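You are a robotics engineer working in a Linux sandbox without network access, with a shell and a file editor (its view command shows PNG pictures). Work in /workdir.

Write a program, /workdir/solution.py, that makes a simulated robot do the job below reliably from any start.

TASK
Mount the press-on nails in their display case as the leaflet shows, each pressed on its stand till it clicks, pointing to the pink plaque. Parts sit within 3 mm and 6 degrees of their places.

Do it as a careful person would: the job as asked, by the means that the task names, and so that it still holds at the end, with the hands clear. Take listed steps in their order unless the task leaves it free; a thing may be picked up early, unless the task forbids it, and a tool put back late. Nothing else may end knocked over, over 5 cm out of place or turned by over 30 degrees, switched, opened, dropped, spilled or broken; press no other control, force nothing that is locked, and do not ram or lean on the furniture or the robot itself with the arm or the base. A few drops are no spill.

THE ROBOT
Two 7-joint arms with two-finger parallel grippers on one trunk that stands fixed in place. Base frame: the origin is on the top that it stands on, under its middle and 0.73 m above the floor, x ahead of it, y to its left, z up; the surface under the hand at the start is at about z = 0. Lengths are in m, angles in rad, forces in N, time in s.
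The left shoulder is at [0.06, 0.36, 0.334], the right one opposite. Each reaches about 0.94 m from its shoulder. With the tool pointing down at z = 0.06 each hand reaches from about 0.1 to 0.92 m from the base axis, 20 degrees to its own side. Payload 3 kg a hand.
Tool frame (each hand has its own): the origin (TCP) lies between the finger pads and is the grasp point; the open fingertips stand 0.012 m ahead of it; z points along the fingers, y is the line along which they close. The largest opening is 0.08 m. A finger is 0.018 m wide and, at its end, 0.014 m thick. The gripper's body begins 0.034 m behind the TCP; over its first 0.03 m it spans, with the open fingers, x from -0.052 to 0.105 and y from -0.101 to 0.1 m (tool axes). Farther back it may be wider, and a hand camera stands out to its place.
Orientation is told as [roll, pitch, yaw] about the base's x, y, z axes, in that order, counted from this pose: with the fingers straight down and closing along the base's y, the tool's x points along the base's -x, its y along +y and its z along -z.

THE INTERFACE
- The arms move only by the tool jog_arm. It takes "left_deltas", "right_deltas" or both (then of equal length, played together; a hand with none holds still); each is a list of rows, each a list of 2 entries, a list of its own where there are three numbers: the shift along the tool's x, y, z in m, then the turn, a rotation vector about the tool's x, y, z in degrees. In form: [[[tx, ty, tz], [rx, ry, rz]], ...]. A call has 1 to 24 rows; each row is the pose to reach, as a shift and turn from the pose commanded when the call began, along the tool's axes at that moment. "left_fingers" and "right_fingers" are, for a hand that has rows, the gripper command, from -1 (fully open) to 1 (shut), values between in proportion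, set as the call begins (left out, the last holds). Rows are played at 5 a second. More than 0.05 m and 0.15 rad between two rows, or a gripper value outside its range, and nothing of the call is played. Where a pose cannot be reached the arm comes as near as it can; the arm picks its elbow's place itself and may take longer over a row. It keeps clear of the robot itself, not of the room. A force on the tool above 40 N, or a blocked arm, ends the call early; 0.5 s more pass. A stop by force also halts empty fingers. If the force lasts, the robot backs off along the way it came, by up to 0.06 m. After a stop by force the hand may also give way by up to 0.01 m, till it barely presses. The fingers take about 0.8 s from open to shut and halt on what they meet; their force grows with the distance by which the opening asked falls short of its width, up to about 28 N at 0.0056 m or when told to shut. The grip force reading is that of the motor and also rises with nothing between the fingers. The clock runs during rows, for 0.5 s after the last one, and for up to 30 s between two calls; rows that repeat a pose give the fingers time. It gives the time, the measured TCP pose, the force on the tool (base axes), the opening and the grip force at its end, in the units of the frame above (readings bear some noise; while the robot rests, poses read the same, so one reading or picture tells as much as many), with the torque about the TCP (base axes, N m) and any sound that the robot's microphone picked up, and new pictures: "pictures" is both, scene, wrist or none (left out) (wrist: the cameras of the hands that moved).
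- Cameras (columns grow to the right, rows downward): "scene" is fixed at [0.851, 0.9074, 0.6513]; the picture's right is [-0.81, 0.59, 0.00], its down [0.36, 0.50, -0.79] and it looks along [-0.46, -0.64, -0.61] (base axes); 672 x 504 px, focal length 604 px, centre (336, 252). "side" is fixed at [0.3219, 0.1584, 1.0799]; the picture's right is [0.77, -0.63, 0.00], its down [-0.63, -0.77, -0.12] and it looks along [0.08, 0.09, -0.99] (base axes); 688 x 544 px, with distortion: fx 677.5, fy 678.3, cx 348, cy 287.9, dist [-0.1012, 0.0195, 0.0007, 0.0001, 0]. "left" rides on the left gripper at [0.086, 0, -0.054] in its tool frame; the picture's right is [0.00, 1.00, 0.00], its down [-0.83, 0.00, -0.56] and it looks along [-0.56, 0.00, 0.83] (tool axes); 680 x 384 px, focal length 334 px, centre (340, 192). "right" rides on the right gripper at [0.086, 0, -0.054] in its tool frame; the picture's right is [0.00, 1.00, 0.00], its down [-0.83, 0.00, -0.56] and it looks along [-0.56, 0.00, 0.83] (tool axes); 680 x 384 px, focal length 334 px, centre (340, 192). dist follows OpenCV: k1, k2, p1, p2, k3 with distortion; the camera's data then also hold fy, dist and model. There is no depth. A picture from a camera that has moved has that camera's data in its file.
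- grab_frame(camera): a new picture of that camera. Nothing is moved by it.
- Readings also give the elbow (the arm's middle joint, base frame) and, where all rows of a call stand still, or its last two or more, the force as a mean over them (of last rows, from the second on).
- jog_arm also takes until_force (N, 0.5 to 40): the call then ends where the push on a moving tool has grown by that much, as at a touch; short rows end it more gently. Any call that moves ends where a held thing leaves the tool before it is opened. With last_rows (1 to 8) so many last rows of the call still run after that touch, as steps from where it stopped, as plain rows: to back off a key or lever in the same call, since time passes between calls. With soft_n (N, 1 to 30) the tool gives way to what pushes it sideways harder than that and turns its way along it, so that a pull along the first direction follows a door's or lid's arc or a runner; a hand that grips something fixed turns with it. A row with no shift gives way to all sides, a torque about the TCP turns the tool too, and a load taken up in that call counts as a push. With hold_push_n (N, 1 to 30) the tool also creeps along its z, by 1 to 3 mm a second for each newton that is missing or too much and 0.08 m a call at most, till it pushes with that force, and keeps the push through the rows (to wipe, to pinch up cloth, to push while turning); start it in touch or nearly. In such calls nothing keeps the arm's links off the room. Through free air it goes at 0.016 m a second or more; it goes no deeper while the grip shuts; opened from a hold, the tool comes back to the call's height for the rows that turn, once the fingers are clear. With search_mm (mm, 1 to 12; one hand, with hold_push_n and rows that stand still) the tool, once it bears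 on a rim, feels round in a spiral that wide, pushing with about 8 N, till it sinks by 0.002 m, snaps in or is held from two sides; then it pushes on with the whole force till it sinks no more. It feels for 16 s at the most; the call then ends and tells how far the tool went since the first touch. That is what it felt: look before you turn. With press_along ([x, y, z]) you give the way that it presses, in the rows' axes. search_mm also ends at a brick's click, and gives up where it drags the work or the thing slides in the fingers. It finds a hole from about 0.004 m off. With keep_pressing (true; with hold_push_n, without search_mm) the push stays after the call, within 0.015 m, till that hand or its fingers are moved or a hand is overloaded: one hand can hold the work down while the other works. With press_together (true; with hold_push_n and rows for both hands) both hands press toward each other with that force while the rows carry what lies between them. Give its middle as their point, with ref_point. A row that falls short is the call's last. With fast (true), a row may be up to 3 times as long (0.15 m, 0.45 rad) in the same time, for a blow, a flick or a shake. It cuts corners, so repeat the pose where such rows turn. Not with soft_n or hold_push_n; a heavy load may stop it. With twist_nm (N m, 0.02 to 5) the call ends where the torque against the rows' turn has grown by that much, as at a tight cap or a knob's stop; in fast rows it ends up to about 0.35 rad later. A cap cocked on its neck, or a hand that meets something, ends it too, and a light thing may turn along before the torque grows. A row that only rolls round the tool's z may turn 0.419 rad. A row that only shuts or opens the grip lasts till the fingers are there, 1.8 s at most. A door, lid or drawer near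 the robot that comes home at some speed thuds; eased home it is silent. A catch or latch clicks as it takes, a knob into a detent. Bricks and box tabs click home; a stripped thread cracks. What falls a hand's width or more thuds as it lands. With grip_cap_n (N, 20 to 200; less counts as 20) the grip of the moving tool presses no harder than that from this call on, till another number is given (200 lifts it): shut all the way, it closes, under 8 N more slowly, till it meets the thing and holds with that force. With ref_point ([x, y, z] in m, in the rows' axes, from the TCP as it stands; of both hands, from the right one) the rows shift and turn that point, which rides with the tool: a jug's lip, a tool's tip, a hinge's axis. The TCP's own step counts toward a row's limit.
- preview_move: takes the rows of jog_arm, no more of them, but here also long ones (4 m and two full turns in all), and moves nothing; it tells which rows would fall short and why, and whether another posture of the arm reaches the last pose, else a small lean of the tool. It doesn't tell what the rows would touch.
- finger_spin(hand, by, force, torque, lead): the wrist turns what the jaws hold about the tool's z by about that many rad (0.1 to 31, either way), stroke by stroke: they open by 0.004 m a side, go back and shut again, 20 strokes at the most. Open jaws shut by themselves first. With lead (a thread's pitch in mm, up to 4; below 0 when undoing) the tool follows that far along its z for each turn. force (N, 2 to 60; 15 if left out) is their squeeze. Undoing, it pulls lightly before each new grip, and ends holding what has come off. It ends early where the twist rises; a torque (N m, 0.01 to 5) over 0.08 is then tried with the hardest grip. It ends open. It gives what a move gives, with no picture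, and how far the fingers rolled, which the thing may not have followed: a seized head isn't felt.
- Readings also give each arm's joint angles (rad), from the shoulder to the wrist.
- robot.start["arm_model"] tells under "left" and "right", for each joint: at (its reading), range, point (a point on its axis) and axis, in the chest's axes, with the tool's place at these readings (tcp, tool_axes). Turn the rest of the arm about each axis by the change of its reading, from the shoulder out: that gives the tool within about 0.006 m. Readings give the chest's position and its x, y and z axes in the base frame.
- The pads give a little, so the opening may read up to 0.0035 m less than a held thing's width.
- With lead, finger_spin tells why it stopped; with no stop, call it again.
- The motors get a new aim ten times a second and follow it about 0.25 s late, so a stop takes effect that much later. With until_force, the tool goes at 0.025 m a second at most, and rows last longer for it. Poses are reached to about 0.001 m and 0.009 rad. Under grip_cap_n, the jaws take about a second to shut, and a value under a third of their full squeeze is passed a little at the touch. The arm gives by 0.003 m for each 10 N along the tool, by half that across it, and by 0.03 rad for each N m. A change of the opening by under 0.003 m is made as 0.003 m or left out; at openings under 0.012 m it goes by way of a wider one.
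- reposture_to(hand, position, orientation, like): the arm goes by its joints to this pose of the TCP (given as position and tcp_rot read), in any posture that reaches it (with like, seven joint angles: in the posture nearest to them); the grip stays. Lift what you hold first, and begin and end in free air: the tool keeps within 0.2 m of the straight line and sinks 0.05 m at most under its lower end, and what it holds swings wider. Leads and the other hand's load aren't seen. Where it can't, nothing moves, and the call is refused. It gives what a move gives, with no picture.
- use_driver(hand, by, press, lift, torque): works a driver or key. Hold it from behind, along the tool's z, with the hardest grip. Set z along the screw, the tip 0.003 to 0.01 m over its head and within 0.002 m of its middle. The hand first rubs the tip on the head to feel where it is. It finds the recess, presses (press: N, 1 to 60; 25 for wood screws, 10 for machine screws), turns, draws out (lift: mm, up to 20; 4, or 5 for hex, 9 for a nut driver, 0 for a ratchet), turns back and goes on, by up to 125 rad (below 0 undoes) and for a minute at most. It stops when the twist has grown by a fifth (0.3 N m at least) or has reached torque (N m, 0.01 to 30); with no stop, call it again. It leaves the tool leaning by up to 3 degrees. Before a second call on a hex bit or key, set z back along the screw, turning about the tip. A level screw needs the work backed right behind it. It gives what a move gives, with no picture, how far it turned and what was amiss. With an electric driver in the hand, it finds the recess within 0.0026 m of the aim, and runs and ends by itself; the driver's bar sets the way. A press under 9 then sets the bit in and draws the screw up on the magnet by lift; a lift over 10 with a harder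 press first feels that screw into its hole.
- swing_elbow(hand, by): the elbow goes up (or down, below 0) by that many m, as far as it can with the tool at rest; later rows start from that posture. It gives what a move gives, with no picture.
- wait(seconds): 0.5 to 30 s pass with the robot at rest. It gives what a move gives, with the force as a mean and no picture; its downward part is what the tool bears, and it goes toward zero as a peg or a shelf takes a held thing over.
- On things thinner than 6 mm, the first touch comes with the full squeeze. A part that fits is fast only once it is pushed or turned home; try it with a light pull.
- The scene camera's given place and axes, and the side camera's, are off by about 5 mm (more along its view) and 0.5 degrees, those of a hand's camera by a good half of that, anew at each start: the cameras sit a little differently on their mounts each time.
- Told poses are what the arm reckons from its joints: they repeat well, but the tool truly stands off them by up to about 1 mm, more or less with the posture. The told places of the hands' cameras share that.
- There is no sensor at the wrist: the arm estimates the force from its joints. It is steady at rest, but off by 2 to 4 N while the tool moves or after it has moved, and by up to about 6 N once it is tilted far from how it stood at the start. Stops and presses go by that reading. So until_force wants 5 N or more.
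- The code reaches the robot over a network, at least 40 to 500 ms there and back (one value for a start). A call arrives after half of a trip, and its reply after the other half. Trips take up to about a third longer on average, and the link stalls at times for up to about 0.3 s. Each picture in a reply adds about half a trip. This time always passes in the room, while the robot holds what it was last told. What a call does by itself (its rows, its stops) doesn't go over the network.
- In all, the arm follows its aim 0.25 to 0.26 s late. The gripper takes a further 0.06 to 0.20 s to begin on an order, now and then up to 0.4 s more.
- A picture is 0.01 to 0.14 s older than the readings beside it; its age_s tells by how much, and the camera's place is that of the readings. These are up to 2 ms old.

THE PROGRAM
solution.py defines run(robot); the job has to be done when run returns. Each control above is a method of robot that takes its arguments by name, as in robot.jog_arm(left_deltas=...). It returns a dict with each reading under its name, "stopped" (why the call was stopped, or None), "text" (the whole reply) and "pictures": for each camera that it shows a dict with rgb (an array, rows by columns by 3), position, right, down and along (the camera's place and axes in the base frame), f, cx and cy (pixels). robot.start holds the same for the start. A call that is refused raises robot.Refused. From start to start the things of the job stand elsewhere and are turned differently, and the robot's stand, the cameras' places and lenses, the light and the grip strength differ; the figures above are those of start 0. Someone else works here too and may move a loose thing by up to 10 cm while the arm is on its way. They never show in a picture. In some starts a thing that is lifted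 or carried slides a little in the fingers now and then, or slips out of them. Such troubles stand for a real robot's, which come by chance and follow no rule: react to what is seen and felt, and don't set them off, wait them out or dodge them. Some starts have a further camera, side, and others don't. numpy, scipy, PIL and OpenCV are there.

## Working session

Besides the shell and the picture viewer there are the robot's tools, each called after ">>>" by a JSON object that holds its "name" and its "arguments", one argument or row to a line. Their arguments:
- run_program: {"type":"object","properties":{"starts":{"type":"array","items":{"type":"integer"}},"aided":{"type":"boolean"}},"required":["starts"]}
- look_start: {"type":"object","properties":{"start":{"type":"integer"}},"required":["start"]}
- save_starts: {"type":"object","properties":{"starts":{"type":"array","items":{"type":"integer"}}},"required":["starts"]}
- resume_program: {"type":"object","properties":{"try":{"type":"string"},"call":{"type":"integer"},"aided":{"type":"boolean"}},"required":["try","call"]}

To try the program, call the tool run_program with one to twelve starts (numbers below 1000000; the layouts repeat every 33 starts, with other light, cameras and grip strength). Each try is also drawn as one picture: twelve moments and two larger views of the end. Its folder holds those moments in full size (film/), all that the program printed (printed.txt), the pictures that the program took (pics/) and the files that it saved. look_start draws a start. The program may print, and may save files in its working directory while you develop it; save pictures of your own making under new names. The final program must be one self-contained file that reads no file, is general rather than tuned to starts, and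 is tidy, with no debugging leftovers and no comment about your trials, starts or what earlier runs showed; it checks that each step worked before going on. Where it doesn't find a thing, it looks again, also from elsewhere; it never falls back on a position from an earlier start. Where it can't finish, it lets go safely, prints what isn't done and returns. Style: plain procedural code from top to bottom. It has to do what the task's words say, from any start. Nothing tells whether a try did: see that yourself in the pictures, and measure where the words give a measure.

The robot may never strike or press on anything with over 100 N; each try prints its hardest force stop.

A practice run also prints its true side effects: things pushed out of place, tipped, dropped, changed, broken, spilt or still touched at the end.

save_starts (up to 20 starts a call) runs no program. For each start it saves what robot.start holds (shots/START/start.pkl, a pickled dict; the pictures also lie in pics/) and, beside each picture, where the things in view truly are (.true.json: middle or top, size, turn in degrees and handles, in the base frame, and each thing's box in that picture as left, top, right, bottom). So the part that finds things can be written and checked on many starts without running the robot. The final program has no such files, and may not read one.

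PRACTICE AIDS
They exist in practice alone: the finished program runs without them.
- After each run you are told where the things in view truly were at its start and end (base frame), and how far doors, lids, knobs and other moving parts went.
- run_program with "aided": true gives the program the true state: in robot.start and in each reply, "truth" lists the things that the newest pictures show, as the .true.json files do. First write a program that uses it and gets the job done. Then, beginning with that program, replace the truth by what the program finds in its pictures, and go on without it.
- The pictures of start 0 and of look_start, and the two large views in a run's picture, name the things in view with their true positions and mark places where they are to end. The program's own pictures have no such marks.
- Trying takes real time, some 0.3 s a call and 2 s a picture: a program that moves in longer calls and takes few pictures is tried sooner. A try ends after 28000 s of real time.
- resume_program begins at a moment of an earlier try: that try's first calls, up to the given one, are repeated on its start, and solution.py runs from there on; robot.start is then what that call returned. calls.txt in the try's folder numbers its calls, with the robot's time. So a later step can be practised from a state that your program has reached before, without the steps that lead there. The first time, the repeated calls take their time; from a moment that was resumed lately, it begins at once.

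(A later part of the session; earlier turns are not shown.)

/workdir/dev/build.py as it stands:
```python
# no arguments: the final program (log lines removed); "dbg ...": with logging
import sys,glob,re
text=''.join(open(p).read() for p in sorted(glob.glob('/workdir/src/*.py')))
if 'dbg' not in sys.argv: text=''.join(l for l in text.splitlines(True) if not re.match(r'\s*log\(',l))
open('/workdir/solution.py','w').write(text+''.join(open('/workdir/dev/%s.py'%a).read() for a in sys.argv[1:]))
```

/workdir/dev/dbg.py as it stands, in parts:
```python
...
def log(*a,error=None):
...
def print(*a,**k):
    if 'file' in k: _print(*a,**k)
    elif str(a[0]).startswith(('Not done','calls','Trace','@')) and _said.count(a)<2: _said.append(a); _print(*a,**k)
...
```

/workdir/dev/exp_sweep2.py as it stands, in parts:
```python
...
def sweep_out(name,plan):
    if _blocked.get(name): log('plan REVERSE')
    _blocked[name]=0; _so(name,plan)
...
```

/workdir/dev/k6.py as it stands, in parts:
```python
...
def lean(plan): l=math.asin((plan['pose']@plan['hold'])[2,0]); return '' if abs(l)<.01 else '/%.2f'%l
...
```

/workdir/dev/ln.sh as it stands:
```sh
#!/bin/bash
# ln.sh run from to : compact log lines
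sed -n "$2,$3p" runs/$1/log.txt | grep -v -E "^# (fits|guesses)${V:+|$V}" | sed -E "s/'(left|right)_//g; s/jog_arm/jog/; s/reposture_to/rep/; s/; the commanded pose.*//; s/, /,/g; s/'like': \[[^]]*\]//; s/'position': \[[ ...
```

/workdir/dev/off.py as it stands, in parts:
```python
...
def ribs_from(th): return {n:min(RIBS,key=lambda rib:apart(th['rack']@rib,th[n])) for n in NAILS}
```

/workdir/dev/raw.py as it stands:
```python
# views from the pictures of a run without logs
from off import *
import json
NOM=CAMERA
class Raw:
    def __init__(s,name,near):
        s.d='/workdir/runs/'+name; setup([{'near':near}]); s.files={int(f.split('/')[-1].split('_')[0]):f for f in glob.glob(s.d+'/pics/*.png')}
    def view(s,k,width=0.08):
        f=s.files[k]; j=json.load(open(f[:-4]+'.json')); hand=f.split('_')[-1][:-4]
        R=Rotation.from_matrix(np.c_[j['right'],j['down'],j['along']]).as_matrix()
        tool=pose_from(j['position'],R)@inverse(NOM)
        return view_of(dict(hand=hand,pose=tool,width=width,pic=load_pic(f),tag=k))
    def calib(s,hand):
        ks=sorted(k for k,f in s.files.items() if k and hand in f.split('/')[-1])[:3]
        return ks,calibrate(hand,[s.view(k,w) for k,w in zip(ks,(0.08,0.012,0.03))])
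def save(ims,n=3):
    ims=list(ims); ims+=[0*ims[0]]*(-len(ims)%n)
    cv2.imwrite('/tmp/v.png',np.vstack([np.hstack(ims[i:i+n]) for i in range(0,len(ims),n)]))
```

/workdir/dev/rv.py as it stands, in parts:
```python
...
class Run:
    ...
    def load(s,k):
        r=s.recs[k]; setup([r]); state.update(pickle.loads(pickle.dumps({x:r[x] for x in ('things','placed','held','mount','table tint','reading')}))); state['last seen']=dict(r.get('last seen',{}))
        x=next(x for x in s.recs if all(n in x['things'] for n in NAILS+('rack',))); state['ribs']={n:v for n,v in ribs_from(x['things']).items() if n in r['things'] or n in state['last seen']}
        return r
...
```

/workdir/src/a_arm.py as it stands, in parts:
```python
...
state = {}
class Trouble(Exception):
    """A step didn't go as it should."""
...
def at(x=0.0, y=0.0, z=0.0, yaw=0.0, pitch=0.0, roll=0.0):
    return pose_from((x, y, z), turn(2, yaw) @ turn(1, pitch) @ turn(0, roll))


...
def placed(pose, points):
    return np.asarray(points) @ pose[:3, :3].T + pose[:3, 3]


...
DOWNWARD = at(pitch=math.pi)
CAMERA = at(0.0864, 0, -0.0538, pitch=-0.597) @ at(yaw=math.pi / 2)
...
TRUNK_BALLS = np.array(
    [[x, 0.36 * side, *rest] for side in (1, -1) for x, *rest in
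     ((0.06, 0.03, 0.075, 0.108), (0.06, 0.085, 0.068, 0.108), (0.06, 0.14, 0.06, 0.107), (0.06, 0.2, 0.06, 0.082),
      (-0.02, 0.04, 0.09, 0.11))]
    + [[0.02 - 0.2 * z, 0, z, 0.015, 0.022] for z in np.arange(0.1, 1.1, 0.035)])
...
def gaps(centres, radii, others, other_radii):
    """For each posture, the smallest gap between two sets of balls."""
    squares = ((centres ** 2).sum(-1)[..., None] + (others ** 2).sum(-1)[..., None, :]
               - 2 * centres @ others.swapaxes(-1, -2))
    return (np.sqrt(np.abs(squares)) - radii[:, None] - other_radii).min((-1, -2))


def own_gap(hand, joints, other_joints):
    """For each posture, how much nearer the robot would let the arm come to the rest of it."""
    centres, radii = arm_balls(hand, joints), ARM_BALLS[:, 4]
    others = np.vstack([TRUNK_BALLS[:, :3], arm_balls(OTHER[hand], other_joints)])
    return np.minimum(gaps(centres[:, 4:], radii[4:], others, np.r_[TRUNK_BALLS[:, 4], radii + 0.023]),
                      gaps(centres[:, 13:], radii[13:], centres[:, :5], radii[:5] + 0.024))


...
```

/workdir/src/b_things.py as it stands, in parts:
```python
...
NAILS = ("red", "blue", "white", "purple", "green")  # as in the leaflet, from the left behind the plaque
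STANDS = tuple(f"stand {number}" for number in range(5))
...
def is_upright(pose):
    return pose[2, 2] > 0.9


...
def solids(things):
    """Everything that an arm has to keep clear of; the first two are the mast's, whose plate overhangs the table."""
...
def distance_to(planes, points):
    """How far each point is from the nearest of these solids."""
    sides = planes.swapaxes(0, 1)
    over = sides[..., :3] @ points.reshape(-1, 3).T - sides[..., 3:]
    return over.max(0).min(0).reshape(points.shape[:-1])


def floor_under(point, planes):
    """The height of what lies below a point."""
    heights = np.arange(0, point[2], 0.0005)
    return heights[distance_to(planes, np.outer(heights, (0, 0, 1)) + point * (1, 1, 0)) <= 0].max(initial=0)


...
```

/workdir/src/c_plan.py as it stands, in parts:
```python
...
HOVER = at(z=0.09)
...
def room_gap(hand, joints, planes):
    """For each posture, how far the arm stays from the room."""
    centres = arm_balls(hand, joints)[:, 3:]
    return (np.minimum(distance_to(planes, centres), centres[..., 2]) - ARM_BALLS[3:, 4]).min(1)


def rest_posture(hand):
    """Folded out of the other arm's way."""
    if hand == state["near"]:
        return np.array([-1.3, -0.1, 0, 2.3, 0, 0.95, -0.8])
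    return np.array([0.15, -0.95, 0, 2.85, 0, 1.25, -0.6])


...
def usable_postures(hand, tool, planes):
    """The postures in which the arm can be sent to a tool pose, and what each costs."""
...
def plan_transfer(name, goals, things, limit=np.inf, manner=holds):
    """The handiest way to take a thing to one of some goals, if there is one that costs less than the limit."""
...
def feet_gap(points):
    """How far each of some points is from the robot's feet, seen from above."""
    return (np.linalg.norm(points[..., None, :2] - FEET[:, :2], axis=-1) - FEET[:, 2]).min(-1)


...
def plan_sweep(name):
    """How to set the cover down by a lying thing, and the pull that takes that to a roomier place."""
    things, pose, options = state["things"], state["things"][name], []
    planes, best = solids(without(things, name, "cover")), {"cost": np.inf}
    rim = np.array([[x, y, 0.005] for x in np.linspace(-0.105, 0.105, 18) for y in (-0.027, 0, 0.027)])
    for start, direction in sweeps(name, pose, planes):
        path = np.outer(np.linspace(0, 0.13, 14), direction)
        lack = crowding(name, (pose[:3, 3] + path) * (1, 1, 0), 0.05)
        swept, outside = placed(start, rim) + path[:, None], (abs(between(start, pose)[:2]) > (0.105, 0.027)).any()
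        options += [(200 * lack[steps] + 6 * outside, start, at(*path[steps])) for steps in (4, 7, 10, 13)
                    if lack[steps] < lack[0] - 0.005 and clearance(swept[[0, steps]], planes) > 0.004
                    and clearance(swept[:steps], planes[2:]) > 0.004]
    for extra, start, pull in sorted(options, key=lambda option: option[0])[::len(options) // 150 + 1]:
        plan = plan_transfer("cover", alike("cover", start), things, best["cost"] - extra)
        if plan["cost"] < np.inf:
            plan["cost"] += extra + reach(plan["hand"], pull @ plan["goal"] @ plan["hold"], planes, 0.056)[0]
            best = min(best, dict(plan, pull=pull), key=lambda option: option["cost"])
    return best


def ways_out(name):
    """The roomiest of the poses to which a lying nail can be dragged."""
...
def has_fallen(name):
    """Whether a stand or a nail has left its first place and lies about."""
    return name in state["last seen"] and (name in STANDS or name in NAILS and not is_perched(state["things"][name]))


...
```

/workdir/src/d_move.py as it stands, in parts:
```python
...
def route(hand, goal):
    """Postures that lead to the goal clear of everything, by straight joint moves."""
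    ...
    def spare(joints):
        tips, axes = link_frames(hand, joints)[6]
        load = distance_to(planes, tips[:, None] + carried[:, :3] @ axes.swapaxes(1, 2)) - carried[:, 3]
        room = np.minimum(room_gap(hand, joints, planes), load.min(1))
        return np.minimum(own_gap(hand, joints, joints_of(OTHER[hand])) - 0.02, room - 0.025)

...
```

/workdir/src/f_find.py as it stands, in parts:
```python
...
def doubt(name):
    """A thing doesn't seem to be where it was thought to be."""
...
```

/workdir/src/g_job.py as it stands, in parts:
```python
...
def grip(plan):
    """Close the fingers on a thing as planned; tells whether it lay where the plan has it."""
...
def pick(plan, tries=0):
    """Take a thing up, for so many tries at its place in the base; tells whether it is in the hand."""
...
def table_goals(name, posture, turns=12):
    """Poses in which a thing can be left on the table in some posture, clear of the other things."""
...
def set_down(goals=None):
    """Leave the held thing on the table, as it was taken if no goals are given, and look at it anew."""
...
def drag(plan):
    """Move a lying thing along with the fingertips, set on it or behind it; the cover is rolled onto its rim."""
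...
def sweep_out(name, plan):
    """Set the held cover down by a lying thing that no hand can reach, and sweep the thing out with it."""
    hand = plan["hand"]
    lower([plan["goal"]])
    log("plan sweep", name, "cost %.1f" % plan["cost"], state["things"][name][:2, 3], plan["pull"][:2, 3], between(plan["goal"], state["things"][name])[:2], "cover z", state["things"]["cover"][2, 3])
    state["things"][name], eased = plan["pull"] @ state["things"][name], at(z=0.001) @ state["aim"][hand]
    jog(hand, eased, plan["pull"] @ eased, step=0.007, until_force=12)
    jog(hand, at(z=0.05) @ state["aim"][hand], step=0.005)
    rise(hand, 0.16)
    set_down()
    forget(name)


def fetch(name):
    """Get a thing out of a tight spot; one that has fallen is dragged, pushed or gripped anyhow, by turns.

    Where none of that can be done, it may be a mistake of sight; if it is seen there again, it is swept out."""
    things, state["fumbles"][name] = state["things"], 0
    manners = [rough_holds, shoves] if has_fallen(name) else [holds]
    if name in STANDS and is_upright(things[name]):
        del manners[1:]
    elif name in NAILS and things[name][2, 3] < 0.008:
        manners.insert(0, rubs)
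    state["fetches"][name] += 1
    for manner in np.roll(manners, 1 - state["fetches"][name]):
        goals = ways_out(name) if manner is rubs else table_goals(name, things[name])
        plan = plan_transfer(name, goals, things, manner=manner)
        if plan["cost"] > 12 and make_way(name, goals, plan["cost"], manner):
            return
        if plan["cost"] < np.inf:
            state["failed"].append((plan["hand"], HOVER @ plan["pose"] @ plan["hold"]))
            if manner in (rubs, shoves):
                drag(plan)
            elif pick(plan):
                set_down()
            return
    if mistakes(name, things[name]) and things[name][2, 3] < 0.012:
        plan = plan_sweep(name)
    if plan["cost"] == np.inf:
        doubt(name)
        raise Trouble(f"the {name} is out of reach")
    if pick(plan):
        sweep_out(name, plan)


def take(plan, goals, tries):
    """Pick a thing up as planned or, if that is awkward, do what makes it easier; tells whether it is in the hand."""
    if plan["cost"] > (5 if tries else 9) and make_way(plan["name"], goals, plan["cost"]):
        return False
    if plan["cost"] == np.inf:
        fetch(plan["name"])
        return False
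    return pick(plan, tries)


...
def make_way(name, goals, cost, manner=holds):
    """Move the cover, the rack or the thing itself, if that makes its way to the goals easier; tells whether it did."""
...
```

```bash
cd /workdir; cat > dev/sw.sh <<'EOF'
#!/bin/bash
r=$1; shift
for s in "$@"; do echo "== $s"; grep -nE "plan (DROP|REVERSE|sweep|no sweep|shoves|rubs)|TROUBLE|rough_holds" /workdir/runs/${r}_start$s/log.txt | grep -v "laid down" | sed -E 's/# plan //; s/# TROUBLE (stand in hole .|[a-z]+ nail)/!/; s/ cover z.*//; s/# after grip.*/rough/; s/ lean.*//; s/ the / /g; s/is out of reach/OOR/; s/(left|right) cost//' | cut -c1-${W:-90} | awk -F: '{k=$0; sub(/^[0-9]+:/,"",k); if(k==p){n++} else {if(n>0) printf " x%d",n+1; printf " | %s",$0; n=0} p=k} END{if(n>0) printf " x%d",n+1; print ""}' | cut -c1-${M:-1500}; done
EOF
chmod +x dev/sw.sh; dev/sw.sh 071 748 749 750 751 752 753
```

```text
== 748
 | 164:! stand 0 slipped out of fingers | 334:DROP stand 3 0.155 (0.06, -0.36) | 378:REVERSE | 385:sweep stand 3 cost 17.5 [ 0.1715 -0.2261] [ 0.0071 -0.0394] [-0.0928 -0.0012] | 444:! stand 3 slipped out of fingers | 471:shoves stand 3  8.6 | 616:DROP stand 1 0.14 (0, 0) | 662:REVERSE | 669:sweep stand 1 cost 7.7 [ 0.1484 -0.0456] [-0.1289 -0.0171] [-0.0932  0.0009] | 675:! left arm was stopped on its way: stopped (left hand): force on tool passed its limit x3 | 720:! stand 1 isn't where it was | 743:shoves stand 1  28.3 | 798:rough | 801:! stand 1 slipped out of fingers | 831:! there is no clear way for right arm x3 | 841:# TROUBLE skipped stand 1 | 842:! skipped | 867:DROP red 0.14 (0, 0) | 909:REVERSE | 915:sweep red cost 10.6 [0.1043 0.0983] [-0.0924 -0.0383] [0.1204 0.0216] | 940:! right arm was stopped on its way: stopped (right hand): force on tool passed its lim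 | 973:rubs red  10.5 | 981:! right hand fell short: out of reach | 1008:rubs red  22.7 | 1016:! right hand fell short: out of reach | 1042:rubs red  34.6 | 1050:! right hand fell short: out of reach | 1082:rubs red  46.9 | 1090:! right hand fell short: out of reach | 1117:rubs red  58.8 | 1125:! right hand fell short: out of reach | 1153:! red OOR | 1179:rubs red  70.7 | 1187:! right hand fell short: out of reach | 1188:# TROUBLE skipped red | 1189:! skipped | 1222:DROP blue 0.14 (0, 0) | 1265:REVERSE | 1272:sweep blue cost 12.8 [0.0746 0.1171] [-0.0103 -0.0386] [ 0.0846 -0.0078]
== 749
 | 118:! stand 4 slipped out of fingers | 358:DROP stand 2 0.14 (0, 0) | 398:REVERSE | 405:sweep stand 2 cost 9.6 [ 0.127  -0.0845] [-0.0924  0.0383] [-0.1513 -0.0297] | 451:! stand 2 OOR | 492:sweep stand 2 cost 29.6 [0.0814 0.02  ] [-0.035   0.0606] [0.1499 0.0308] | 685:DROP stand 0 0.14 (0.06, 0.36) | 729:! cover isn't where it was | 771:REVERSE | 777:sweep stand 0 cost 10.3 [0.1467 0.2167] [0.   0.13] [0.1524 0.0116] | 983:DROP red 0.14 (0, 0) | 1026:REVERSE | 1032:sweep red cost 11.9 [ 0.1323 -0.0245] [-0.07   -0.0001] [0.1005 0.0454] | 1073:shoves red  17.6 | 1117:shoves red  14.8 | 1158:! red OOR | 1189:rough | 1191:! fingers didn't get red | 1216:! red OOR | 1238:! there is no clear way for right arm | 1241:shoves red  16.1 | 1283:! can't find red | 1356:sweep red cost 22.2 [ 0.0728 -0.022 ] [0.0609 0.0793] [ 0.1011 -0.047 ] | 1419:! red slipped out of fingers | 1586:DROP blue 0.14 (0, 0) | 1634:REVERSE | 1641:sweep blue cost 11.4 [0.1054 0.0914] [-0.0924 -0.0383] [0.1207 0.0224] | 1683:! blue OOR | 1728:sweep blue cost 40.6 [0.0183 0.0563] [-0.0386  0.0104] [ 0.1005 -0.0436] | 1767:rubs blue  7.3 | 1777:! right hand fell short: out of reach | 1802:rubs blue  19.5 | 1816:! there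 is no clear way for right arm | 1851:! blue OOR | 1897:sweep blue cost 27.7 [0.0332 0.0447] [ 0.1126 -0.0649] [0.0998 0.048 ]
== 750
 | 229:DROP stand 4 0.14 (0, 0) | 269:REVERSE | 276:sweep stand 4 cost 9.3 [ 0.1511 -0.0463] [-0.0966  0.0259] [-0.1572  0.0217] | 423:DROP stand 1 0.14 (0.06, 0.36) | 462:REVERSE | 469:sweep stand 1 cost 11.2 [0.2165 0.3338] [-0.0791  0.1032] [ 0.0906 -0.0099] | 507:! stand 1 OOR | 547:sweep stand 1 cost 9.4 [0.144  0.4541] [0.1176 0.0554] [ 0.0621 -0.0124] | 614:sweep stand 1 cost 9.9 [0.1423 0.451 ] [0.1212 0.0469] [ 0.0903 -0.0111] | 682:sweep stand 1 cost 10.4 [0.1423 0.4514] [0.1201 0.0498] [-0.0532  0.01  ] | 846:DROP red 0.155 (0, 0) | 891:REVERSE | 894:! left arm was stopped on its way: stopped (left hand): force on tool passed its limit | 1030:! blue slipped out of fingers | 1060:rubs blue  0.6 | 1232:! blue isn't in its place
== 751
 | 326:DROP red 0.14 (0, 0) | 373:REVERSE | 380:sweep red cost 10.4 [0.1407 0.0191] [-0.0866  0.0501] [0.0876 0.0051] | 423:rubs red  3.6 | 460:shoves red  14.4 | 572:! red isn't in its place | 640:DROP blue 0.14 (0, 0) | 686:REVERSE | 693:sweep blue cost 12.1 [0.1051 0.0879] [-0.0966 -0.0259] [-0.1257 -0.006 ] | 734:rubs blue  8.7 | 743:! right hand fell short: out of reach | 766:rubs blue  23.6 | 776:! left hand fell short: out of reach | 783:! there is no clear way for left arm x6 | 799:# TROUBLE skipped blue | 800:! skipped
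== 752
 | 89:! left hand fell short: out of reach | 267:DROP stand 1 0.14 (0, 0) | 309:REVERSE | 316:sweep stand 1 cost 9.9 [ 0.1496 -0.0446] [-0.1031  0.0792] [ 0.0942 -0.0749] | 363:! stand 1 OOR | 407:sweep stand 1 cost 12.4 [ 0.0848 -0.0267] [0.1032 0.0791] [0.0953 0.0083] | 558:DROP stand 2 0.17 (0.06, -0.36) | 604:REVERSE | 611:sweep stand 2 cost 10.2 [ 0.0851 -0.1995] [-0.0793 -0.0609] [0.1219 0.022 ] | 657:! there is no clear way for left arm | 671:! left hand fell short: out of reach | 674:! there is no clear way for left arm | 676:! stand 2 OOR | 707:! left hand fell short: out of reach x3 | 724:no sweep stand 2 0.0164 | 725:! stand 2 OOR | 726:# TROUBLE skipped stand 2 | 727:! skipped | 807:DROP red 0.14 (0, 0) | 853:REVERSE | 859:sweep red cost 8.9 [ 0.1302 -0.0491] [-0.0991  0.0131] [-0.1254  0.0209] | 899:! red OOR x2 | 966:sweep red cost 28.3 [ 0.0544 -0.0208] [0.0171 0.1289] [ 0.1011 -0.0479] | 1154:DROP blue 0.17 (0.06, -0.36) | 1212:REVERSE | 1218:sweep blue cost 11.3 [ 0.0609 -0.187 ] [-0.0707 -0.0707] [0.1204 0.0048] | 1224:! left arm was stopped on its way: stopped (left hand): force on tool passed its limi | 1227:! cover slipped out of fingers | 1252:! stand 3 isn't in its place | 1283:! stand 3 isn't where it was | 1326:! stand 3 OOR | 1345:no sweep stand 3 0.0084 | 1346:! stand 3 OOR | 1371:no sweep stand 3 0.0086 | 1372:! stand 3 OOR | 1391:no sweep stand 3 0.0084 | 1392:! stand 3 OOR | 1411:no sweep stand 3 0.0087 | 1412:! stand 3 OOR | 1431:no sweep stand 
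== 753
 | 254:DROP stand 0 0.14 (0, 0) | 294:REVERSE | 300:sweep stand 0 cost 9.8 [ 0.151  -0.0427] [-0.0966  0.0259] [-0.1457  0.0343] | 363:rough | 585:DROP red 0.17 (0.06, 0.36) | 634:REVERSE | 636:! there is no clear way for right arm | 772:DROP blue 0.14 (0, 0) | 817:REVERSE | 823:sweep blue cost 10.0 [ 0.1466 -0.014 ] [-0.0866 -0.0501] [ 0.0819 -0.0123] | 865:rubs blue  3.1 x2 | 1021:! blue isn't in its place
```

```bash
cd /workdir; W=80 M=1300 dev/sw.sh 071 755 756 757 758 759
```

```text
== 755
 | 209:DROP stand 2 0.14 (0, 0) | 249:REVERSE | 255:sweep stand 2 cost 10.0 [ 0.1121 -0.1102] [-0.0707  0.0707] [0.1448 0.0347] | 295:! stand 2 OOR | 337:sweep stand 2 cost 32.8 [ 0.0772 -0.0149] [0.02   0.0346] [ 0.1166 -0.0416] | 384:! stand 2 OOR | 411:no sweep stand 2 0.0426 | 412:! stand 2 OOR | 432:no sweep stand 2 0.0424 | 433:! stand 2 OOR | 479:DROP stand 0 0.155 (0, 0) | 520:REVERSE | 526:sweep stand 0 cost 9.5 [ 0.1652 -0.0595] [-0.1289  0.0169] [-0.0852 -0.079 ] | 566:! stand 0 OOR | 586:no sweep stand 0 0.027 | 587:! stand 0 OOR | 607:no sweep stand 0 0.027 | 608:! stand 0 OOR | 609:# TROUBLE skipped stand 0 | 610:! skipped | 623:no sweep stand 2 0.0424 | 624:! stand 2 OOR x2 | 685:sweep stand 2 cost 36.2 [ 0.0637 -0.0262] [0.02   0.0346] [ 0.1126 -0.04  ] | 725:! stand 2 OOR x2 | 772:no sweep stand 2 0.0454 | 773:! stand 2 OOR x2 | 835:no sweep stand 2 0.0223 | 836:! stand 2 OOR | 871:no sweep stand 2 0.0223 | 872:! stand 2 OOR | 873:# TROUBLE skipped stand 2 | 874:! skipped | 906:DROP red 0.17 (0.06, 0.36) | 947:REVERSE | 955:sweep red cost 11.8 [0.0623 0.1909] [-0.0518  0.0471] [-0.0863  0.0048] | 1111:DROP blue 0.17 (0.06, 0.36) | 1167:REVERSE | 1169:! there is no clear way for left arm
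== 756
 | 223:DROP stand 0 0.155 (0.06, -0.36) | 268:REVERSE | 275:sweep stand 0 cost 9.2 [ 0.1137 -0.205 ] [-0.0495 -0.0495] [0.1264 0.0255] | 498:DROP stand 4 0.14 (0, 0) | 539:REVERSE | 546:sweep stand 4 cost 10.7 [0.1372 0.0857] [-0.0866 -0.05  ] [-0.1543 -0.0176] | 698:DROP red 0.14 (0, 0) | 741:REVERSE | 748:sweep red cost 11.9 [0.1383 0.0285] [-0.1255  0.0337] [ 0.0989 -0.0454] | 800:! red OOR | 850:sweep red cost 37.8 [0.0184 0.0576] [-0.0397  0.0052] [0.1224 0.0216] | 872:! there is no clear way for right arm | 895:rubs red  9.0 | 896:! there is no clear way for right arm | 901:rubs red  19.7 | 904:! there is no clear way for left arm | 908:rubs red  21.0 | 909:! there is no clear way for right arm | 912:rubs red  31.7 | 913:! there is no clear way for left arm | 918:rubs red  33.0 | 919:! there is no clear way for right arm | 923:rubs red  43.7 | 924:! there is no clear way for left arm | 925:# TROUBLE skipped red | 926:! skipped | 947:DROP blue 0.14 (0, 0) | 993:REVERSE | 1000:sweep blue cost 11.3 [0.1346 0.0454] [-0.0742 -0.1068] [-0.0882  0.0051] | 1045:! blue OOR | 1092:sweep blue cost 9.9 [ 0.0671 -0.0493] [ 0.111  -0.0676] [0.089  0.0049]
== 757
 | 136:! base isn't where it was | 280:DROP stand 1 0.14 (0, 0) | 324:REVERSE | 331:sweep stand 1 cost 10.8 [ 0.1111 -0.1127] [-0.0608  0.0794] [ 0.0906 -0.063  | 370:shoves stand 1  19.5 | 413:shoves stand 1  20.1 | 455:shoves stand 1  26.0 | 498:shoves stand 1  24.1 | 539:shoves stand 1  25.5 | 582:shoves stand 1  28.0 | 617:shoves stand 1  30.1 | 660:shoves stand 1  31.2 | 695:shoves stand 1  31.5 | 738:shoves stand 1  32.1 | 780:shoves stand 1  34.0 | 816:shoves stand 1  36.2 | 857:shoves stand 1  37.1 | 894:shoves stand 1  37.9 | 936:shoves stand 1  38.6 | 955:! there is no clear way for right arm x8 | 977:#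 TROUBLE skipped stand 1 | 978:! skipped | 1009:DROP stand 3 0.14 (0, 0) | 1042:! stand 3 OOR | 1061:shoves stand 3  39.6 | 1072:! left hand fell short: stopped in row 4 (left hand): force on tool changed | 1102:shoves stand 3  42.1 | 1139:shoves stand 3  43.6
== 758
 | 227:DROP stand 4 0.14 (0, 0) | 267:REVERSE | 274:sweep stand 4 cost 10.8 [ 0.1082 -0.1032] [-0.05    0.0866] [-0.1231 -0.0437 | 334:rough | 471:DROP stand 0 0.155 (0.06, 0.36) | 517:REVERSE | 524:sweep stand 0 cost 12.5 [0.1267 0.2084] [0.0124 0.0689] [ 0.061  -0.0103] | 732:DROP red 0.17 (0.06, 0.36) | 780:REVERSE | 787:sweep red cost 13.6 [0.0906 0.1946] [-0.0866  0.05  ] [0.1261 0.004 ] | 793:! cover slipped out of fingers | 870:rubs red  25.9 | 879:! right hand fell short: out of reach | 882:rubs red  37.9 | 885:! right hand fell short: out of reach | 890:rubs red  49.9 | 893:! right hand fell short: out of reach | 897:rubs red  61.9 | 900:! right hand fell short: out of reach | 903:rubs red  73.9 | 906:! right hand fell short: out of reach | 911:rubs red  85.9 | 914:! right hand fell short: out of reach | 918:rubs red  97.9 | 921:! right hand fell short: out of reach | 922:# TROUBLE skipped red | 923:! skipped | 1026:DROP blue 0.14 (0, 0) | 1072:REVERSE | 1079:sweep blue cost 13.5 [ 0.121 -0.069] [-0.0495  0.0495] [-0.1231  0.0225] | 1122:! blue OOR | 1145:no sweep blue 0.0431 | 1146:! blue OOR | 1169:no sweep blue 0.0433 | 1170:! blue OOR | 1193:no sweep blue 0.0431 | 1194:! blue OOR | 1217:no sweep blue 0.0433 | 1218:! blue OOR | 1241:no sweep blue 0.0431 | 1242:! blue 
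== 759
 | 251:! stand 3 slipped out of fingers | 390:DROP stand 0 0.14 (0, 0) | 433:REVERSE | 439:sweep stand 0 cost 9.1 [0.1506 0.0307] [-0.0966 -0.0259] [ 0.145  -0.0078] | 603:DROP red 0.14 (0, 0) | 650:REVERSE | 656:sweep red cost 10.1 [ 0.1371 -0.0459] [-0.1 -0. ] [ 0.1255 -0.0209] | 700:! red OOR | 733:! cover isn't where it was | 780:sweep red cost 28.6 [ 0.0461 -0.0384] [0.092  0.0919] [ 0.1005 -0.0432] | 837:rough | 842:! red slipped out of fingers | 1030:! red isn't in its place | 1101:DROP blue 0.14 (0, 0) | 1145:REVERSE | 1148:! cover slipped out of fingers | 1184:rough
```

```bash
cd /workdir; dev/ln.sh 071_start748 666 684 | cut -c1-170; echo; dev/ln.sh 071_start751 734 744 | cut -c1-190;  dev/ln.sh 071_start751 766 790 | cut -c1-190
```

```text
381 jog l {(3,[[-0.0001,-0.0001,0.04]),uf: 12} [0.1597,-0.1381,0.1054] [0.003,0.0,-1.442] F [-1.3,-0.2,-1.3] w 0.054
382 jog l {(20,[[-0.0001,-0.0001,0.028]),uf: 6} [0.1594,-0.1382,0.0782] [0.003,-0.002,-1.442] F [-0.4,-0.8,-0.7] w 0.054
383 jog l {(21,[[-0.0001,-0.0001,0.03]),uf: 6} [0.1595,-0.1386,0.0562] [0.001,0.0,-1.442] F [-1.4,-0.4,1.4] w 0.054 ["F 
# plan sweep stand 1 cost 7.7 [ 0.1484 -0.0456] [-0.1289 -0.0171] [-0.0932  0.0009] cover z 0.0002
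384 jog l {(21,[[-0.0004,-0.13,-0.0011]),uf: 12} [0.0309,-0.155,0.0568] [0.003,0.0,-1.442] F [-1.9,1.3,-1.6] w 0.054
385 jog l {(12,[[0.0,0.0,-0.05])} [0.0308,-0.155,0.1069] [0.003,0.0,-1.44] F [-1.9,0.2,-1.6] w 0.054
386 jog l {(4,[[-0.0,0.0001,-0.0528])} [0.0308,-0.1555,0.1598] [0.003,0.0,-1.44] F [-1.0,2.9,-2.0] w 0.054
# carry cost 0.0
387 rep l {} [0.0585,-0.1586,0.1613] [0.007,-0.004,-1.395] F [-0.8,0.7,-2.9] w 0.0558 ['stopped (left hand): the force on the tool passed its limit at
# TROUBLE stand in hole 5 the left arm was stopped on its way: stopped (left hand): the force on the tool passed its limit at 40 N (the readings are f
# carry cost 0.0
388 rep l {} [0.0476,-0.1781,0.1792] [0.085,-0.007,-1.283] F [-9.5,13.8,3.3] w 0.0572 ['stopped (left hand): the force on the tool passed its limit at
# TROUBLE stand in hole 5 the left arm was stopped on its way: stopped (left hand): the force on the tool passed its limit at 48 N (the readings are f
# carry cost 0.0
389 rep l {} [0.0572,-0.1758,0.1807] [0.096,0.016,-1.3] F [-3.1,4.1,-1.5] w 0.0571 ['stopped (left hand): the force on the tool passed its limit at 59
# TROUBLE stand in hole 5 the left arm was stopped on its way: stopped (left hand): the force on the tool passed its limit at 59 N (the readings are f
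# carry cost 0.0
390 rep l {} [0.3458,-0.1486,0.2075] [0.099,-0.035,-0.691] F [-2.1,1.1,-2.6] w 0.0594
391 rep l {} [0.4107,-0.0567,0.1463] [0.002,0.004,-0.293] F [-1.4,-0.6,-2.3] w 0.0594

# plan rubs blue right cost 8.7 lean 0.80
394 rep l {} [0.1921,0.8376,0.2897] [-0.005,0.005,0.499] F [-0.1,1.2,-0.3] w 0.0799
395 rep r {} [0.0288,0.0644,0.1112] [0.0,0.803,0.785] F [0.1,2.0,-0.5] w 0.0619
396 jog r {(2,[[0.0,0.0,0.0]),fingers': -0.25} [0.029,0.0643,0.1112] [0.002,0.801,0.787] F [0.2,2.1,-0.4] w 0.05
397 picture 93 right
# confirm blue 0.80 moved [-0.7 0.3 -0.1 -0.0 -0.0 -0.1] | err -0.1 0.2 -0.1 yaw -0 tilt 0 T 1
398 jog r {(2,[[0.0,0.0,0.0]),fingers': 1.0} [0.029,0.0643,0.1112] [0.002,0.801,0.787] F [0.3,2.1,-0.4] w 0.0
399 jog r {(7,[[-0.0585,0.0006,0.0575]),uf: 12} [0.0279,0.0646,0.0521] [0.002,0.803,0.787] F [-0.4,0.6,0.6] w 0.0 ["right hand out of reach,approached
# TROUBLE blue nail the right hand fell short: out of reach
400 jog r {(5,[[0.0489,0.0001,-0.0472])} [0.0284,0.0646,0.1197] [0.002,0.801,0.787] F [0.0,1.2,-0.2] w 0.0
# plan rubs blue left cost 23.6 lean 0.80
409 rep l {} [0.3252,0.0319,0.1249] [-0.573,0.304,0.265] F [-1.3,1.9,-2.5] w 0.0799
410 rep l {} [0.2521,-0.0186,0.1277] [-0.45,0.726,0.81] F [0.8,1.7,-3.2] w 0.0799
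411 rep l {} [0.0286,0.0651,0.1113] [-0.002,0.798,0.785] F [1.6,1.1,-3.0] w 0.0799
412 jog l {(2,[[0.0,0.0,0.0]),fingers': -0.25} [0.029,0.0646,0.1113] [0.002,0.799,0.785] F [1.5,0.9,-3.0] w 0.05
413 picture 97 left
# confirm blue 0.82 moved [-0.5 1.3 -0.0 0.0 0.0 -0.2] | err -0.5 0.9 -0.0 yaw -0 tilt 0 T 1
414 jog l {(2,[[0.0,0.0,0.0]),fingers': 1.0} [0.029,0.0646,0.1112] [0.002,0.799,0.785] F [1.5,1.0,-2.8] w 0.0
415 jog l {(7,[[-0.0589,0.0014,0.057]),uf: 12} [0.0285,0.065,0.0512] [0.002,0.799,0.785] F [-0.2,2.1,-1.9] w 0.0 ["left hand out of reach,approached a
# TROUBLE blue nail the left hand fell short: out of reach
416 jog l {(5,[[0.0493,0.0001,-0.048])} [0.029,0.0659,0.1199] [0.002,0.798,0.785] F [-0.5,1.4,-3.9] w 0.0
417 jog l {(2,[[0.0,0.0,0.0]),fingers': -1.0} [0.029,0.0659,0.1199] [0.002,0.799,0.785] F [-0.4,1.6,-4.0] w 0.0796
418 rep l {} [0.1149,-0.0476,0.1752] [-0.703,0.58,0.204] F [-1.0,2.2,-2.3] w 0.0796
419 rep l {} [0.1741,-0.1482,0.1339] [-0.757,0.489,-0.197] F [0.2,1.9,-3.0] w 0.0796
420 rep l {} [0.1011,0.0834,0.2073] [0.002,0.59,-0.524] F [-0.4,0.9,-1.3] w 0.0796
421 picture 98 left
# TROUBLE blue nail there is no clear way for the left arm
422 rep l {} [0.1009,0.083,0.2073] [0.002,0.59,-0.524] F [0.2,1.5,-1.1] w 0.0796
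423 picture 99 left
# TROUBLE blue nail there is no clear way for the left arm
424 rep l {} [0.1009,0.083,0.2073] [0.002,0.59,-0.524] F [-0.3,1.1,-1.0] w 0.0796
425 picture 100 left
# TROUBLE blue nail there is no clear way for the left arm
426 rep l {} [0.1009,0.083,0.2073] [0.002,0.59,-0.524] F [-0.2,1.5,-1.1] w 0.0796
```

```bash
cd /workdir; dev/ln.sh 071_start750 543 550 | cut -c1-190; dev/ln.sh 071_start750 610 617 | cut -c1-190; echo; dev/ln.sh 071_start757 370 382 | cut -c1-190; grep -n "found stand 1" runs/071_start757/log.txt | sed -n 3,12p; dev/ln.sh 071_start758 870 886 | cut -c1-200
```

```text
289 rep l {} [0.1776,0.6069,0.146] [0.005,-0.447,-1.661] F [10.5,4.7,-1.6] w 0.054
290 jog l {(3,[[0.0174,-0.0001,0.036]),uf: 12} [0.1775,0.6065,0.1069] [0.002,-0.466,-1.65] F [8.3,1.8,1.1] w 0.0543
291 jog l {(20,[[0.0122,-0.0001,0.0252]),uf: 6} [0.1773,0.6061,0.079] [-0.005,-0.47,-1.646] F [8.9,1.8,3.1] w 0.0545
292 jog l {(22,[[0.0131,-0.0001,0.027]),uf: 6} [0.177,0.6049,0.0499] [-0.012,-0.471,-1.646] F [6.5,-0.6,6.1] w 0.0547
# plan sweep stand 1 cost 9.4 [0.144  0.4541] [0.1176 0.0554] [ 0.0621 -0.0124] cover z -0.0034
293 jog l {(21,[[0.0632,0.1092,-0.0314]),uf: 12} [0.191,0.6151,0.0513] [-0.016,-0.45,-1.705] F [-1.4,1.3,-1.9] w 0.0547 ["F 
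294 jog l {(11,[[-0.0217,-0.0007,-0.045])} [0.1911,0.6159,0.1013] [-0.014,-0.454,-1.7] F [1.3,1.4,-2.9] w 0.0547
295 jog l {(4,[[-0.0255,-0.0008,-0.0528])} [0.1902,0.615,0.1604] [-0.012,-0.454,-1.7] F [1.1,0.0,-3.1] w 0.0547
328 rep l {} [0.2958,0.4206,0.1473] [-0.003,-0.452,2.991] F [14.3,3.8,2.2] w 0.054
329 jog l {(3,[[0.0172,-0.0001,0.0361]),uf: 12} [0.2926,0.4216,0.1062] [-0.007,-0.466,2.965] F [3.7,5.5,1.7] w 0.0541
330 jog l {(20,[[0.0121,-0.0001,0.0253]),uf: 6} [0.2924,0.4212,0.0781] [0.0,-0.468,2.96] F [2.8,7.3,-0.9] w 0.0543
331 jog l {(22,[[0.0129,-0.0001,0.0271]),uf: 6} [0.2918,0.4199,0.0678] [0.0,-0.466,2.95] F [1.4,0.1,-0.9] w 0.0543 ["F 
# plan sweep stand 1 cost 9.9 [0.1423 0.451 ] [0.1212 0.0469] [ 0.0903 -0.0111] cover z 0.0133
332 jog l {(21,[[0.0979,-0.0691,-0.0504]),uf: 12} [0.4133,0.4688,0.0683] [0.0,-0.466,2.96] F [-0.1,-0.6,-3.2] w 0.0543
333 jog l {(12,[[-0.0225,0.0,-0.0447])} [0.4126,0.469,0.1185] [0.002,-0.471,2.958] F [1.1,0.0,-3.4] w 0.0543
334 jog l {(4,[[-0.0185,0.0,-0.0368])} [0.413,0.4688,0.1596] [0.002,-0.471,2.958] F [0.8,-0.1,-3.2] w 0.0543

# plan shoves stand 1 left cost 19.5 lean 0.90
198 rep r {} [0.1938,-0.8379,0.2896] [0.011,0.009,-0.503] F [0.9,1.1,-0.2] w 0.08
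199 rep l {} [0.3056,0.1284,0.2478] [-0.196,0.143,-0.815] F [0.5,1.9,0.4] w 0.0619
200 rep l {} [0.0561,-0.0647,0.1197] [0.009,0.904,-0.787] F [1.9,-0.7,0.1] w 0.0619
201 jog l {(2,[[0.0,0.0,0.0]),fingers': -0.25} [0.0563,-0.0647,0.1197] [0.005,0.902,-0.798] F [1.4,-0.6,0.1] w 0.05
202 picture 54 left
# confirm stand 1 0.64 moved [0.2 0.2 1.6 0.1 -0.7 0.0] | err 1.5 -0.8 -1.2 yaw 0 tilt 102 T 103
203 jog l {(2,[[0.0,0.0,0.0]),fingers': 1.0} [0.0563,-0.0647,0.1197] [0.005,0.902,-0.798] F [1.3,-0.8,0.3] w 0.0
204 jog l {(6,[[-0.0642,-0.0,0.051]),uf: 12} [0.0561,-0.0646,0.0379] [0.005,0.902,-0.798] F [0.1,-1.1,2.1] w 0.0
205 jog l {(5,[[-0.0063,0.0,0.005]),uf: 6} [0.0559,-0.0647,0.03] [0.005,0.902,-0.798] F [0.3,-1.2,2.6] w 0.0
206 jog l {(20,[[0.0,0.075,0.0]),uf: 6} [0.1096,-0.0124,0.0302] [0.005,0.902,-0.798] F [-0.4,-1.2,0.9] w 0.0
207 jog l {(5,[[0.0157,0.0,-0.0124])} [0.1098,-0.0123,0.0499] [0.005,0.902,-0.798] F [-0.3,-0.6,1.0] w 0.0
358:# found stand 1 | err 0.1 -0.1 -1.0 yaw 0 tilt 103 true tilt 103
393:# found stand 1 | err -0.3 0.2 -1.3 yaw 0 tilt 103 true tilt 103
400:# found stand 1 | err 0.1 0.2 -1.6 yaw 0 tilt 103 true tilt 103
436:# found stand 1 | err -0.4 0.4 -0.7 yaw 0 tilt 102 true tilt 103
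443:# found stand 1 | err 0.1 0.8 -1.7 yaw 0 tilt 103 true tilt 103
478:# found stand 1 | err -0.9 1.5 -1.0 yaw 0 tilt 102 true tilt 103
485:# found stand 1 | err 0.2 0.5 -1.8 yaw 0 tilt 103 true tilt 103
520:# found stand 1 | err -0.5 0.3 -0.9 yaw 0 tilt 103 true tilt 103
527:# found stand 1 | err -0.2 0.6 -1.5 yaw 0 tilt 103 true tilt 103
562:# found stand 1 | err -0.1 -0.1 -1.3 yaw 0 tilt 103 true tilt 103
# plan rubs red right cost 25.9 lean 0.80
489 rep l {} [0.4493,0.408,0.1126] [-0.101,0.473,-0.204] F [-1.1,2.1,2.4] w 0.0801
490 rep l {} [0.1934,0.8374,0.2893] [-0.007,0.005,0.495] F [-1.5,0.9,-1.0] w 0.0801
491 rep r {} [0.3533,-0.1122,0.192] [-0.021,0.422,2.182] F [2.3,-1.1,-0.1] w 0.0753
492 rep r {} [0.0104,0.1854,0.1387] [0.026,0.448,-1.573] F [2.4,0.5,1.1] w 0.0753
493 rep {} REFUSED it found no way there; nothing moved
494 rep r {} [0.0037,0.2147,0.1254] [-0.024,0.6,-1.358] F [2.0,3.5,2.2] w 0.0753
495 rep {} REFUSED it found no way there; nothing moved
496 jog r {(4,[[0.0115,0.0085,0.0243])} [0.005,0.2278,0.1171] [-0.021,0.712,-1.265] F [0.7,3.1,4.8] w 0.0753 ["right hand out of reach,approached as f
# TROUBLE red nail the right hand fell short: out of reach
# make way red inf None
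# make way red 37.9 None
# plan rubs red right cost 37.9 lean 0.80
497 rep {} REFUSED it found no way there; nothing moved
498 jog r {(3,[[0.0036,0.0049,0.0108])} [0.005,0.2277,0.1172] [-0.021,0.712,-1.267] F [0.8,3.2,4.6] w 0.0753 ["right hand out of reach,approached as f
# TROUBLE red nail the right hand fell short: out of reach
# make way red inf None
```

```bash
cd /workdir; cat > /tmp/e.py <<'EOF'
import sys; sys.path.insert(0,'/workdir/dev'); from ed import *
cut(G,'def fetch(name):','def take(plan','''def fetch(name):
    """Get a thing out of a tight spot; one that has fallen is dragged, gripped anyhow, pushed or swept, by turns."""
    things, state["fumbles"][name] = state["things"], 0
    manners = [rough_holds, shoves] if has_fallen(name) else [holds]
    if name in STANDS and is_upright(things[name]):
        del manners[1:]
    elif name in NAILS and things[name][2, 3] < 0.008:
        manners.insert(0, rubs)
    if has_fallen(name) and things[name][2, 3] < 0.012 and state["fetches"][name]:
        manners.append(sweeps)
    state["fetches"][name] += 1
    for manner in np.roll(manners, 1 - state["fetches"][name]):
        goals = ways_out(name) if manner is rubs else table_goals(name, things[name])
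        plan = plan_sweep(name) if manner is sweeps else plan_transfer(name, goals, things, manner=manner)
        if manner is not sweeps and plan["cost"] > 12 and make_way(name, goals, plan["cost"], manner):
            return
        if plan["cost"] < np.inf:
            state["failed"].append((plan["hand"], HOVER @ plan["pose"] @ plan["hold"]))
            if manner in (rubs, shoves):
                drag(plan)
            elif manner is sweeps:
                sweep_out(name, plan)
            elif pick(plan):
                set_down()
            return
    doubt(name)
    raise Trouble(f"the {name} is out of reach")


''')
sub(G,'''    """Set the held cover down by a lying thing that no hand can reach, and sweep the thing out with it."""
    hand = plan["hand"]
''','''    """Set the cover down by a lying thing that no hand can reach, and sweep the thing out with it."""
    hand = plan["hand"]
    if not pick(plan):
        return
''')
sub(G,'''plan["pull"] @ eased, step=0.007, until_force=12)''','''plan["pull"] @ eased, step=0.007, until_force=16)''')
sub(B,'''    return heights[distance_to(planes, np.outer(heights, (0, 0, 1)) + point * (1, 1, 0)) <= 0].max(initial=0)''',
'''    return heights[distance_to(planes[2:], np.outer(heights, (0, 0, 1)) + point * (1, 1, 0)) <= 0].max(initial=0)''')
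sub(D,'''        load = distance_to(planes, tips[:, None] + carried[:, :3] @ axes.swapaxes(1, 2)) - carried[:, 3]
        room = np.minimum(room_gap(hand, joints, planes), load.min(1))
''','''        load = tips[:, None] + carried[:, :3] @ axes.swapaxes(1, 2)
        room = np.min([room_gap(hand, joints, planes), (distance_to(planes, load) - carried[:, 3]).min(1),
                       gaps(load, carried[:, 3], TRUNK_BALLS[:, :3], TRUNK_BALLS[:, 3]) + 0.01], 0)
''')
sub(C,'''        options += [(200 * lack[steps] + 6 * outside, start, at(*path[steps])) for steps in (4, 7, 10, 13)
''','''        cost = 200 * lack + 6 * outside + 700 * max(0.014 - feet_gap(swept).min(), 0)
        options += [(cost[steps], start, at(*path[steps])) for steps in (4, 7, 10, 13)
''')
EOF
python3 /tmp/e.py; python3 dev/build.py dbg; grep -E "^420 " runs/071_start751/log.txt | cut -c1-400; cd dev; cat > /tmp/t.py <<'EOF'
import sys; sys.path.insert(0,'/workdir/dev')
from raw import *
r=Raw('071_start751','left'); th=state['things']; R=math.radians
first={'rack':at(.27,-.028,0,R(-112)),'red':at(.314,-.022,.03,R(-112)),'blue':at(.207,-.046,.03,R(-112)),'white':at(.24,.027,.03,R(68)),'purple':at(.3,-.064,.03,R(68)),'green':at(.222,-.009,.03,R(-112))}
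state['ribs']=ribs_from(first); th.update(first); th['leaflet']=at(.674,.026,0,R(-140)); th['cover']=at(.495,.255,0,R(-10)); th['base']=at(.295,.307,0,R(102))
planes=solids(th); hand='left'
def opts(target):
    o=[]
    for yaw in np.arange(0,6.2,math.pi/6):
        for rank,lean in enumerate((.59,.4,.2)):
            tool=at(*target,yaw,lean)@DOWNWARD@at(*-placed(CAMERA,(0,0,.3)))
            J,c=usable_postures(hand,tool,planes)
            if len(J): o.append((c.min()+.4*rank,J[c.argmin()],round(yaw,2),lean,tool[:3,3].round(3)))
    return sorted(o,key=lambda e:e[0])
m=np.array([.024,.06,0]); a=.06*state['along']
q=opts(m+a)[0][1]; state['reading']['left_joint angles']=q; state['reading']['right_joint angles']=rest_posture('right'); state['reading']['left_width']=.08
for c,j,*rest in opts(m-a)[:10]:
    try: n=len(route(hand,j))
    except Trouble: n=None
    print('%.1f'%c,j.round(2),rest,n, own_gap(hand,j[None],rest_posture('right')).round(3))
EOF
python3 /tmp/t.py
```

```text
420 reposture_to l {'position': [0.1, 0.083, 0.207], 'like': [1.118, -0.339, 0.089, 2.763, 0.408, 1.23, 0.432]} -> 855.4 [0.1011, 0.0834, 0.2073] [0.002, 0.59, -0.524] F [-0.4, 0.9, -1.3] w 0.0796 [1.089, -0.339, 0.117, 2.761, 0.414, 1.234, 0.424] []Traceback (most recent call last):
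  File "/tmp/t.py", line 16, in <module>
    q=opts(m+a)[0][1]; state['reading']['left_joint angles']=q; state['reading']['right_joint angles']=rest_posture('right'); state['reading']['left_width']=.08
                       ~~~~~^^^^^^^^^^^
KeyError: 'reading'
```

```bash
cd /workdir/dev; sed -i "s/^q=opts(m+a)\[0\]\[1\]; /q=np.array([1.089,-.339,.117,2.761,.414,1.234,.424]); state['reading']={}; state['rng']=np.random.default_rng(0); /" /tmp/t.py; python3 /tmp/t.py
```

```text
(no output)
```

```bash
cd /workdir/dev; sed -n 781,786p ../runs/071_start751/log.txt | cut -c1-160; sed -i 's/^for c,j,\*rest in opts(m-a)\[:10\]:/print(len(opts(m+a)),len(opts(m-a)),a,state["near"])\n&/' /tmp/t.py; python3 /tmp/t.py; cat raw.py | head -30
```

```text
420 reposture_to l {'position': [0.1, 0.083, 0.207], 'like': [1.118, -0.339, 0.089, 2.763, 0.408, 1.23, 0.432]} -> 855.4 [0.1011, 0.0834, 0.2073] [0.002, 0.59, 
421 picture 98 left
# TROUBLE blue nail there is no clear way for the left arm
422 reposture_to l {'position': [0.1, 0.083, 0.207], 'like': [1.118, -0.339, 0.089, 2.763, 0.408, 1.23, 0.432]} -> 858.1 [0.1009, 0.083, 0.2073] [0.002, 0.59, -
423 picture 99 left
# TROUBLE blue nail there is no clear way for the left arm
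9 0 [0.04 0.04 0.  ] left
# views from the pictures of a run without logs
from off import *
import json
NOM=CAMERA
class Raw:
    def __init__(s,name,near):
        s.d='/workdir/runs/'+name; setup([{'near':near}]); s.files={int(f.split('/')[-1].split('_')[0]):f for f in glob.glob(s.d+'/pics/*.png')}
    def view(s,k,width=0.08):
        f=s.files[k]; j=json.load(open(f[:-4]+'.json')); hand=f.split('_')[-1][:-4]
        R=Rotation.from_matrix(np.c_[j['right'],j['down'],j['along']]).as_matrix()
        tool=pose_from(j['position'],R)@inverse(NOM)
        return view_of(dict(hand=hand,pose=tool,width=width,pic=load_pic(f),tag=k))
    def calib(s,hand):
        ks=sorted(k for k,f in s.files.items() if k and hand in f.split('/')[-1])[:3]
        return ks,calibrate(hand,[s.view(k,w) for k,w in zip(ks,(0.08,0.012,0.03))])
def save(ims,n=3):
    ims=list(ims); ims+=[0*ims[0]]*(-len(ims)%n)
    cv2.imwrite('/tmp/v.png',np.vstack([np.hstack(ims[i:i+n]) for i in range(0,len(ims),n)]))
```

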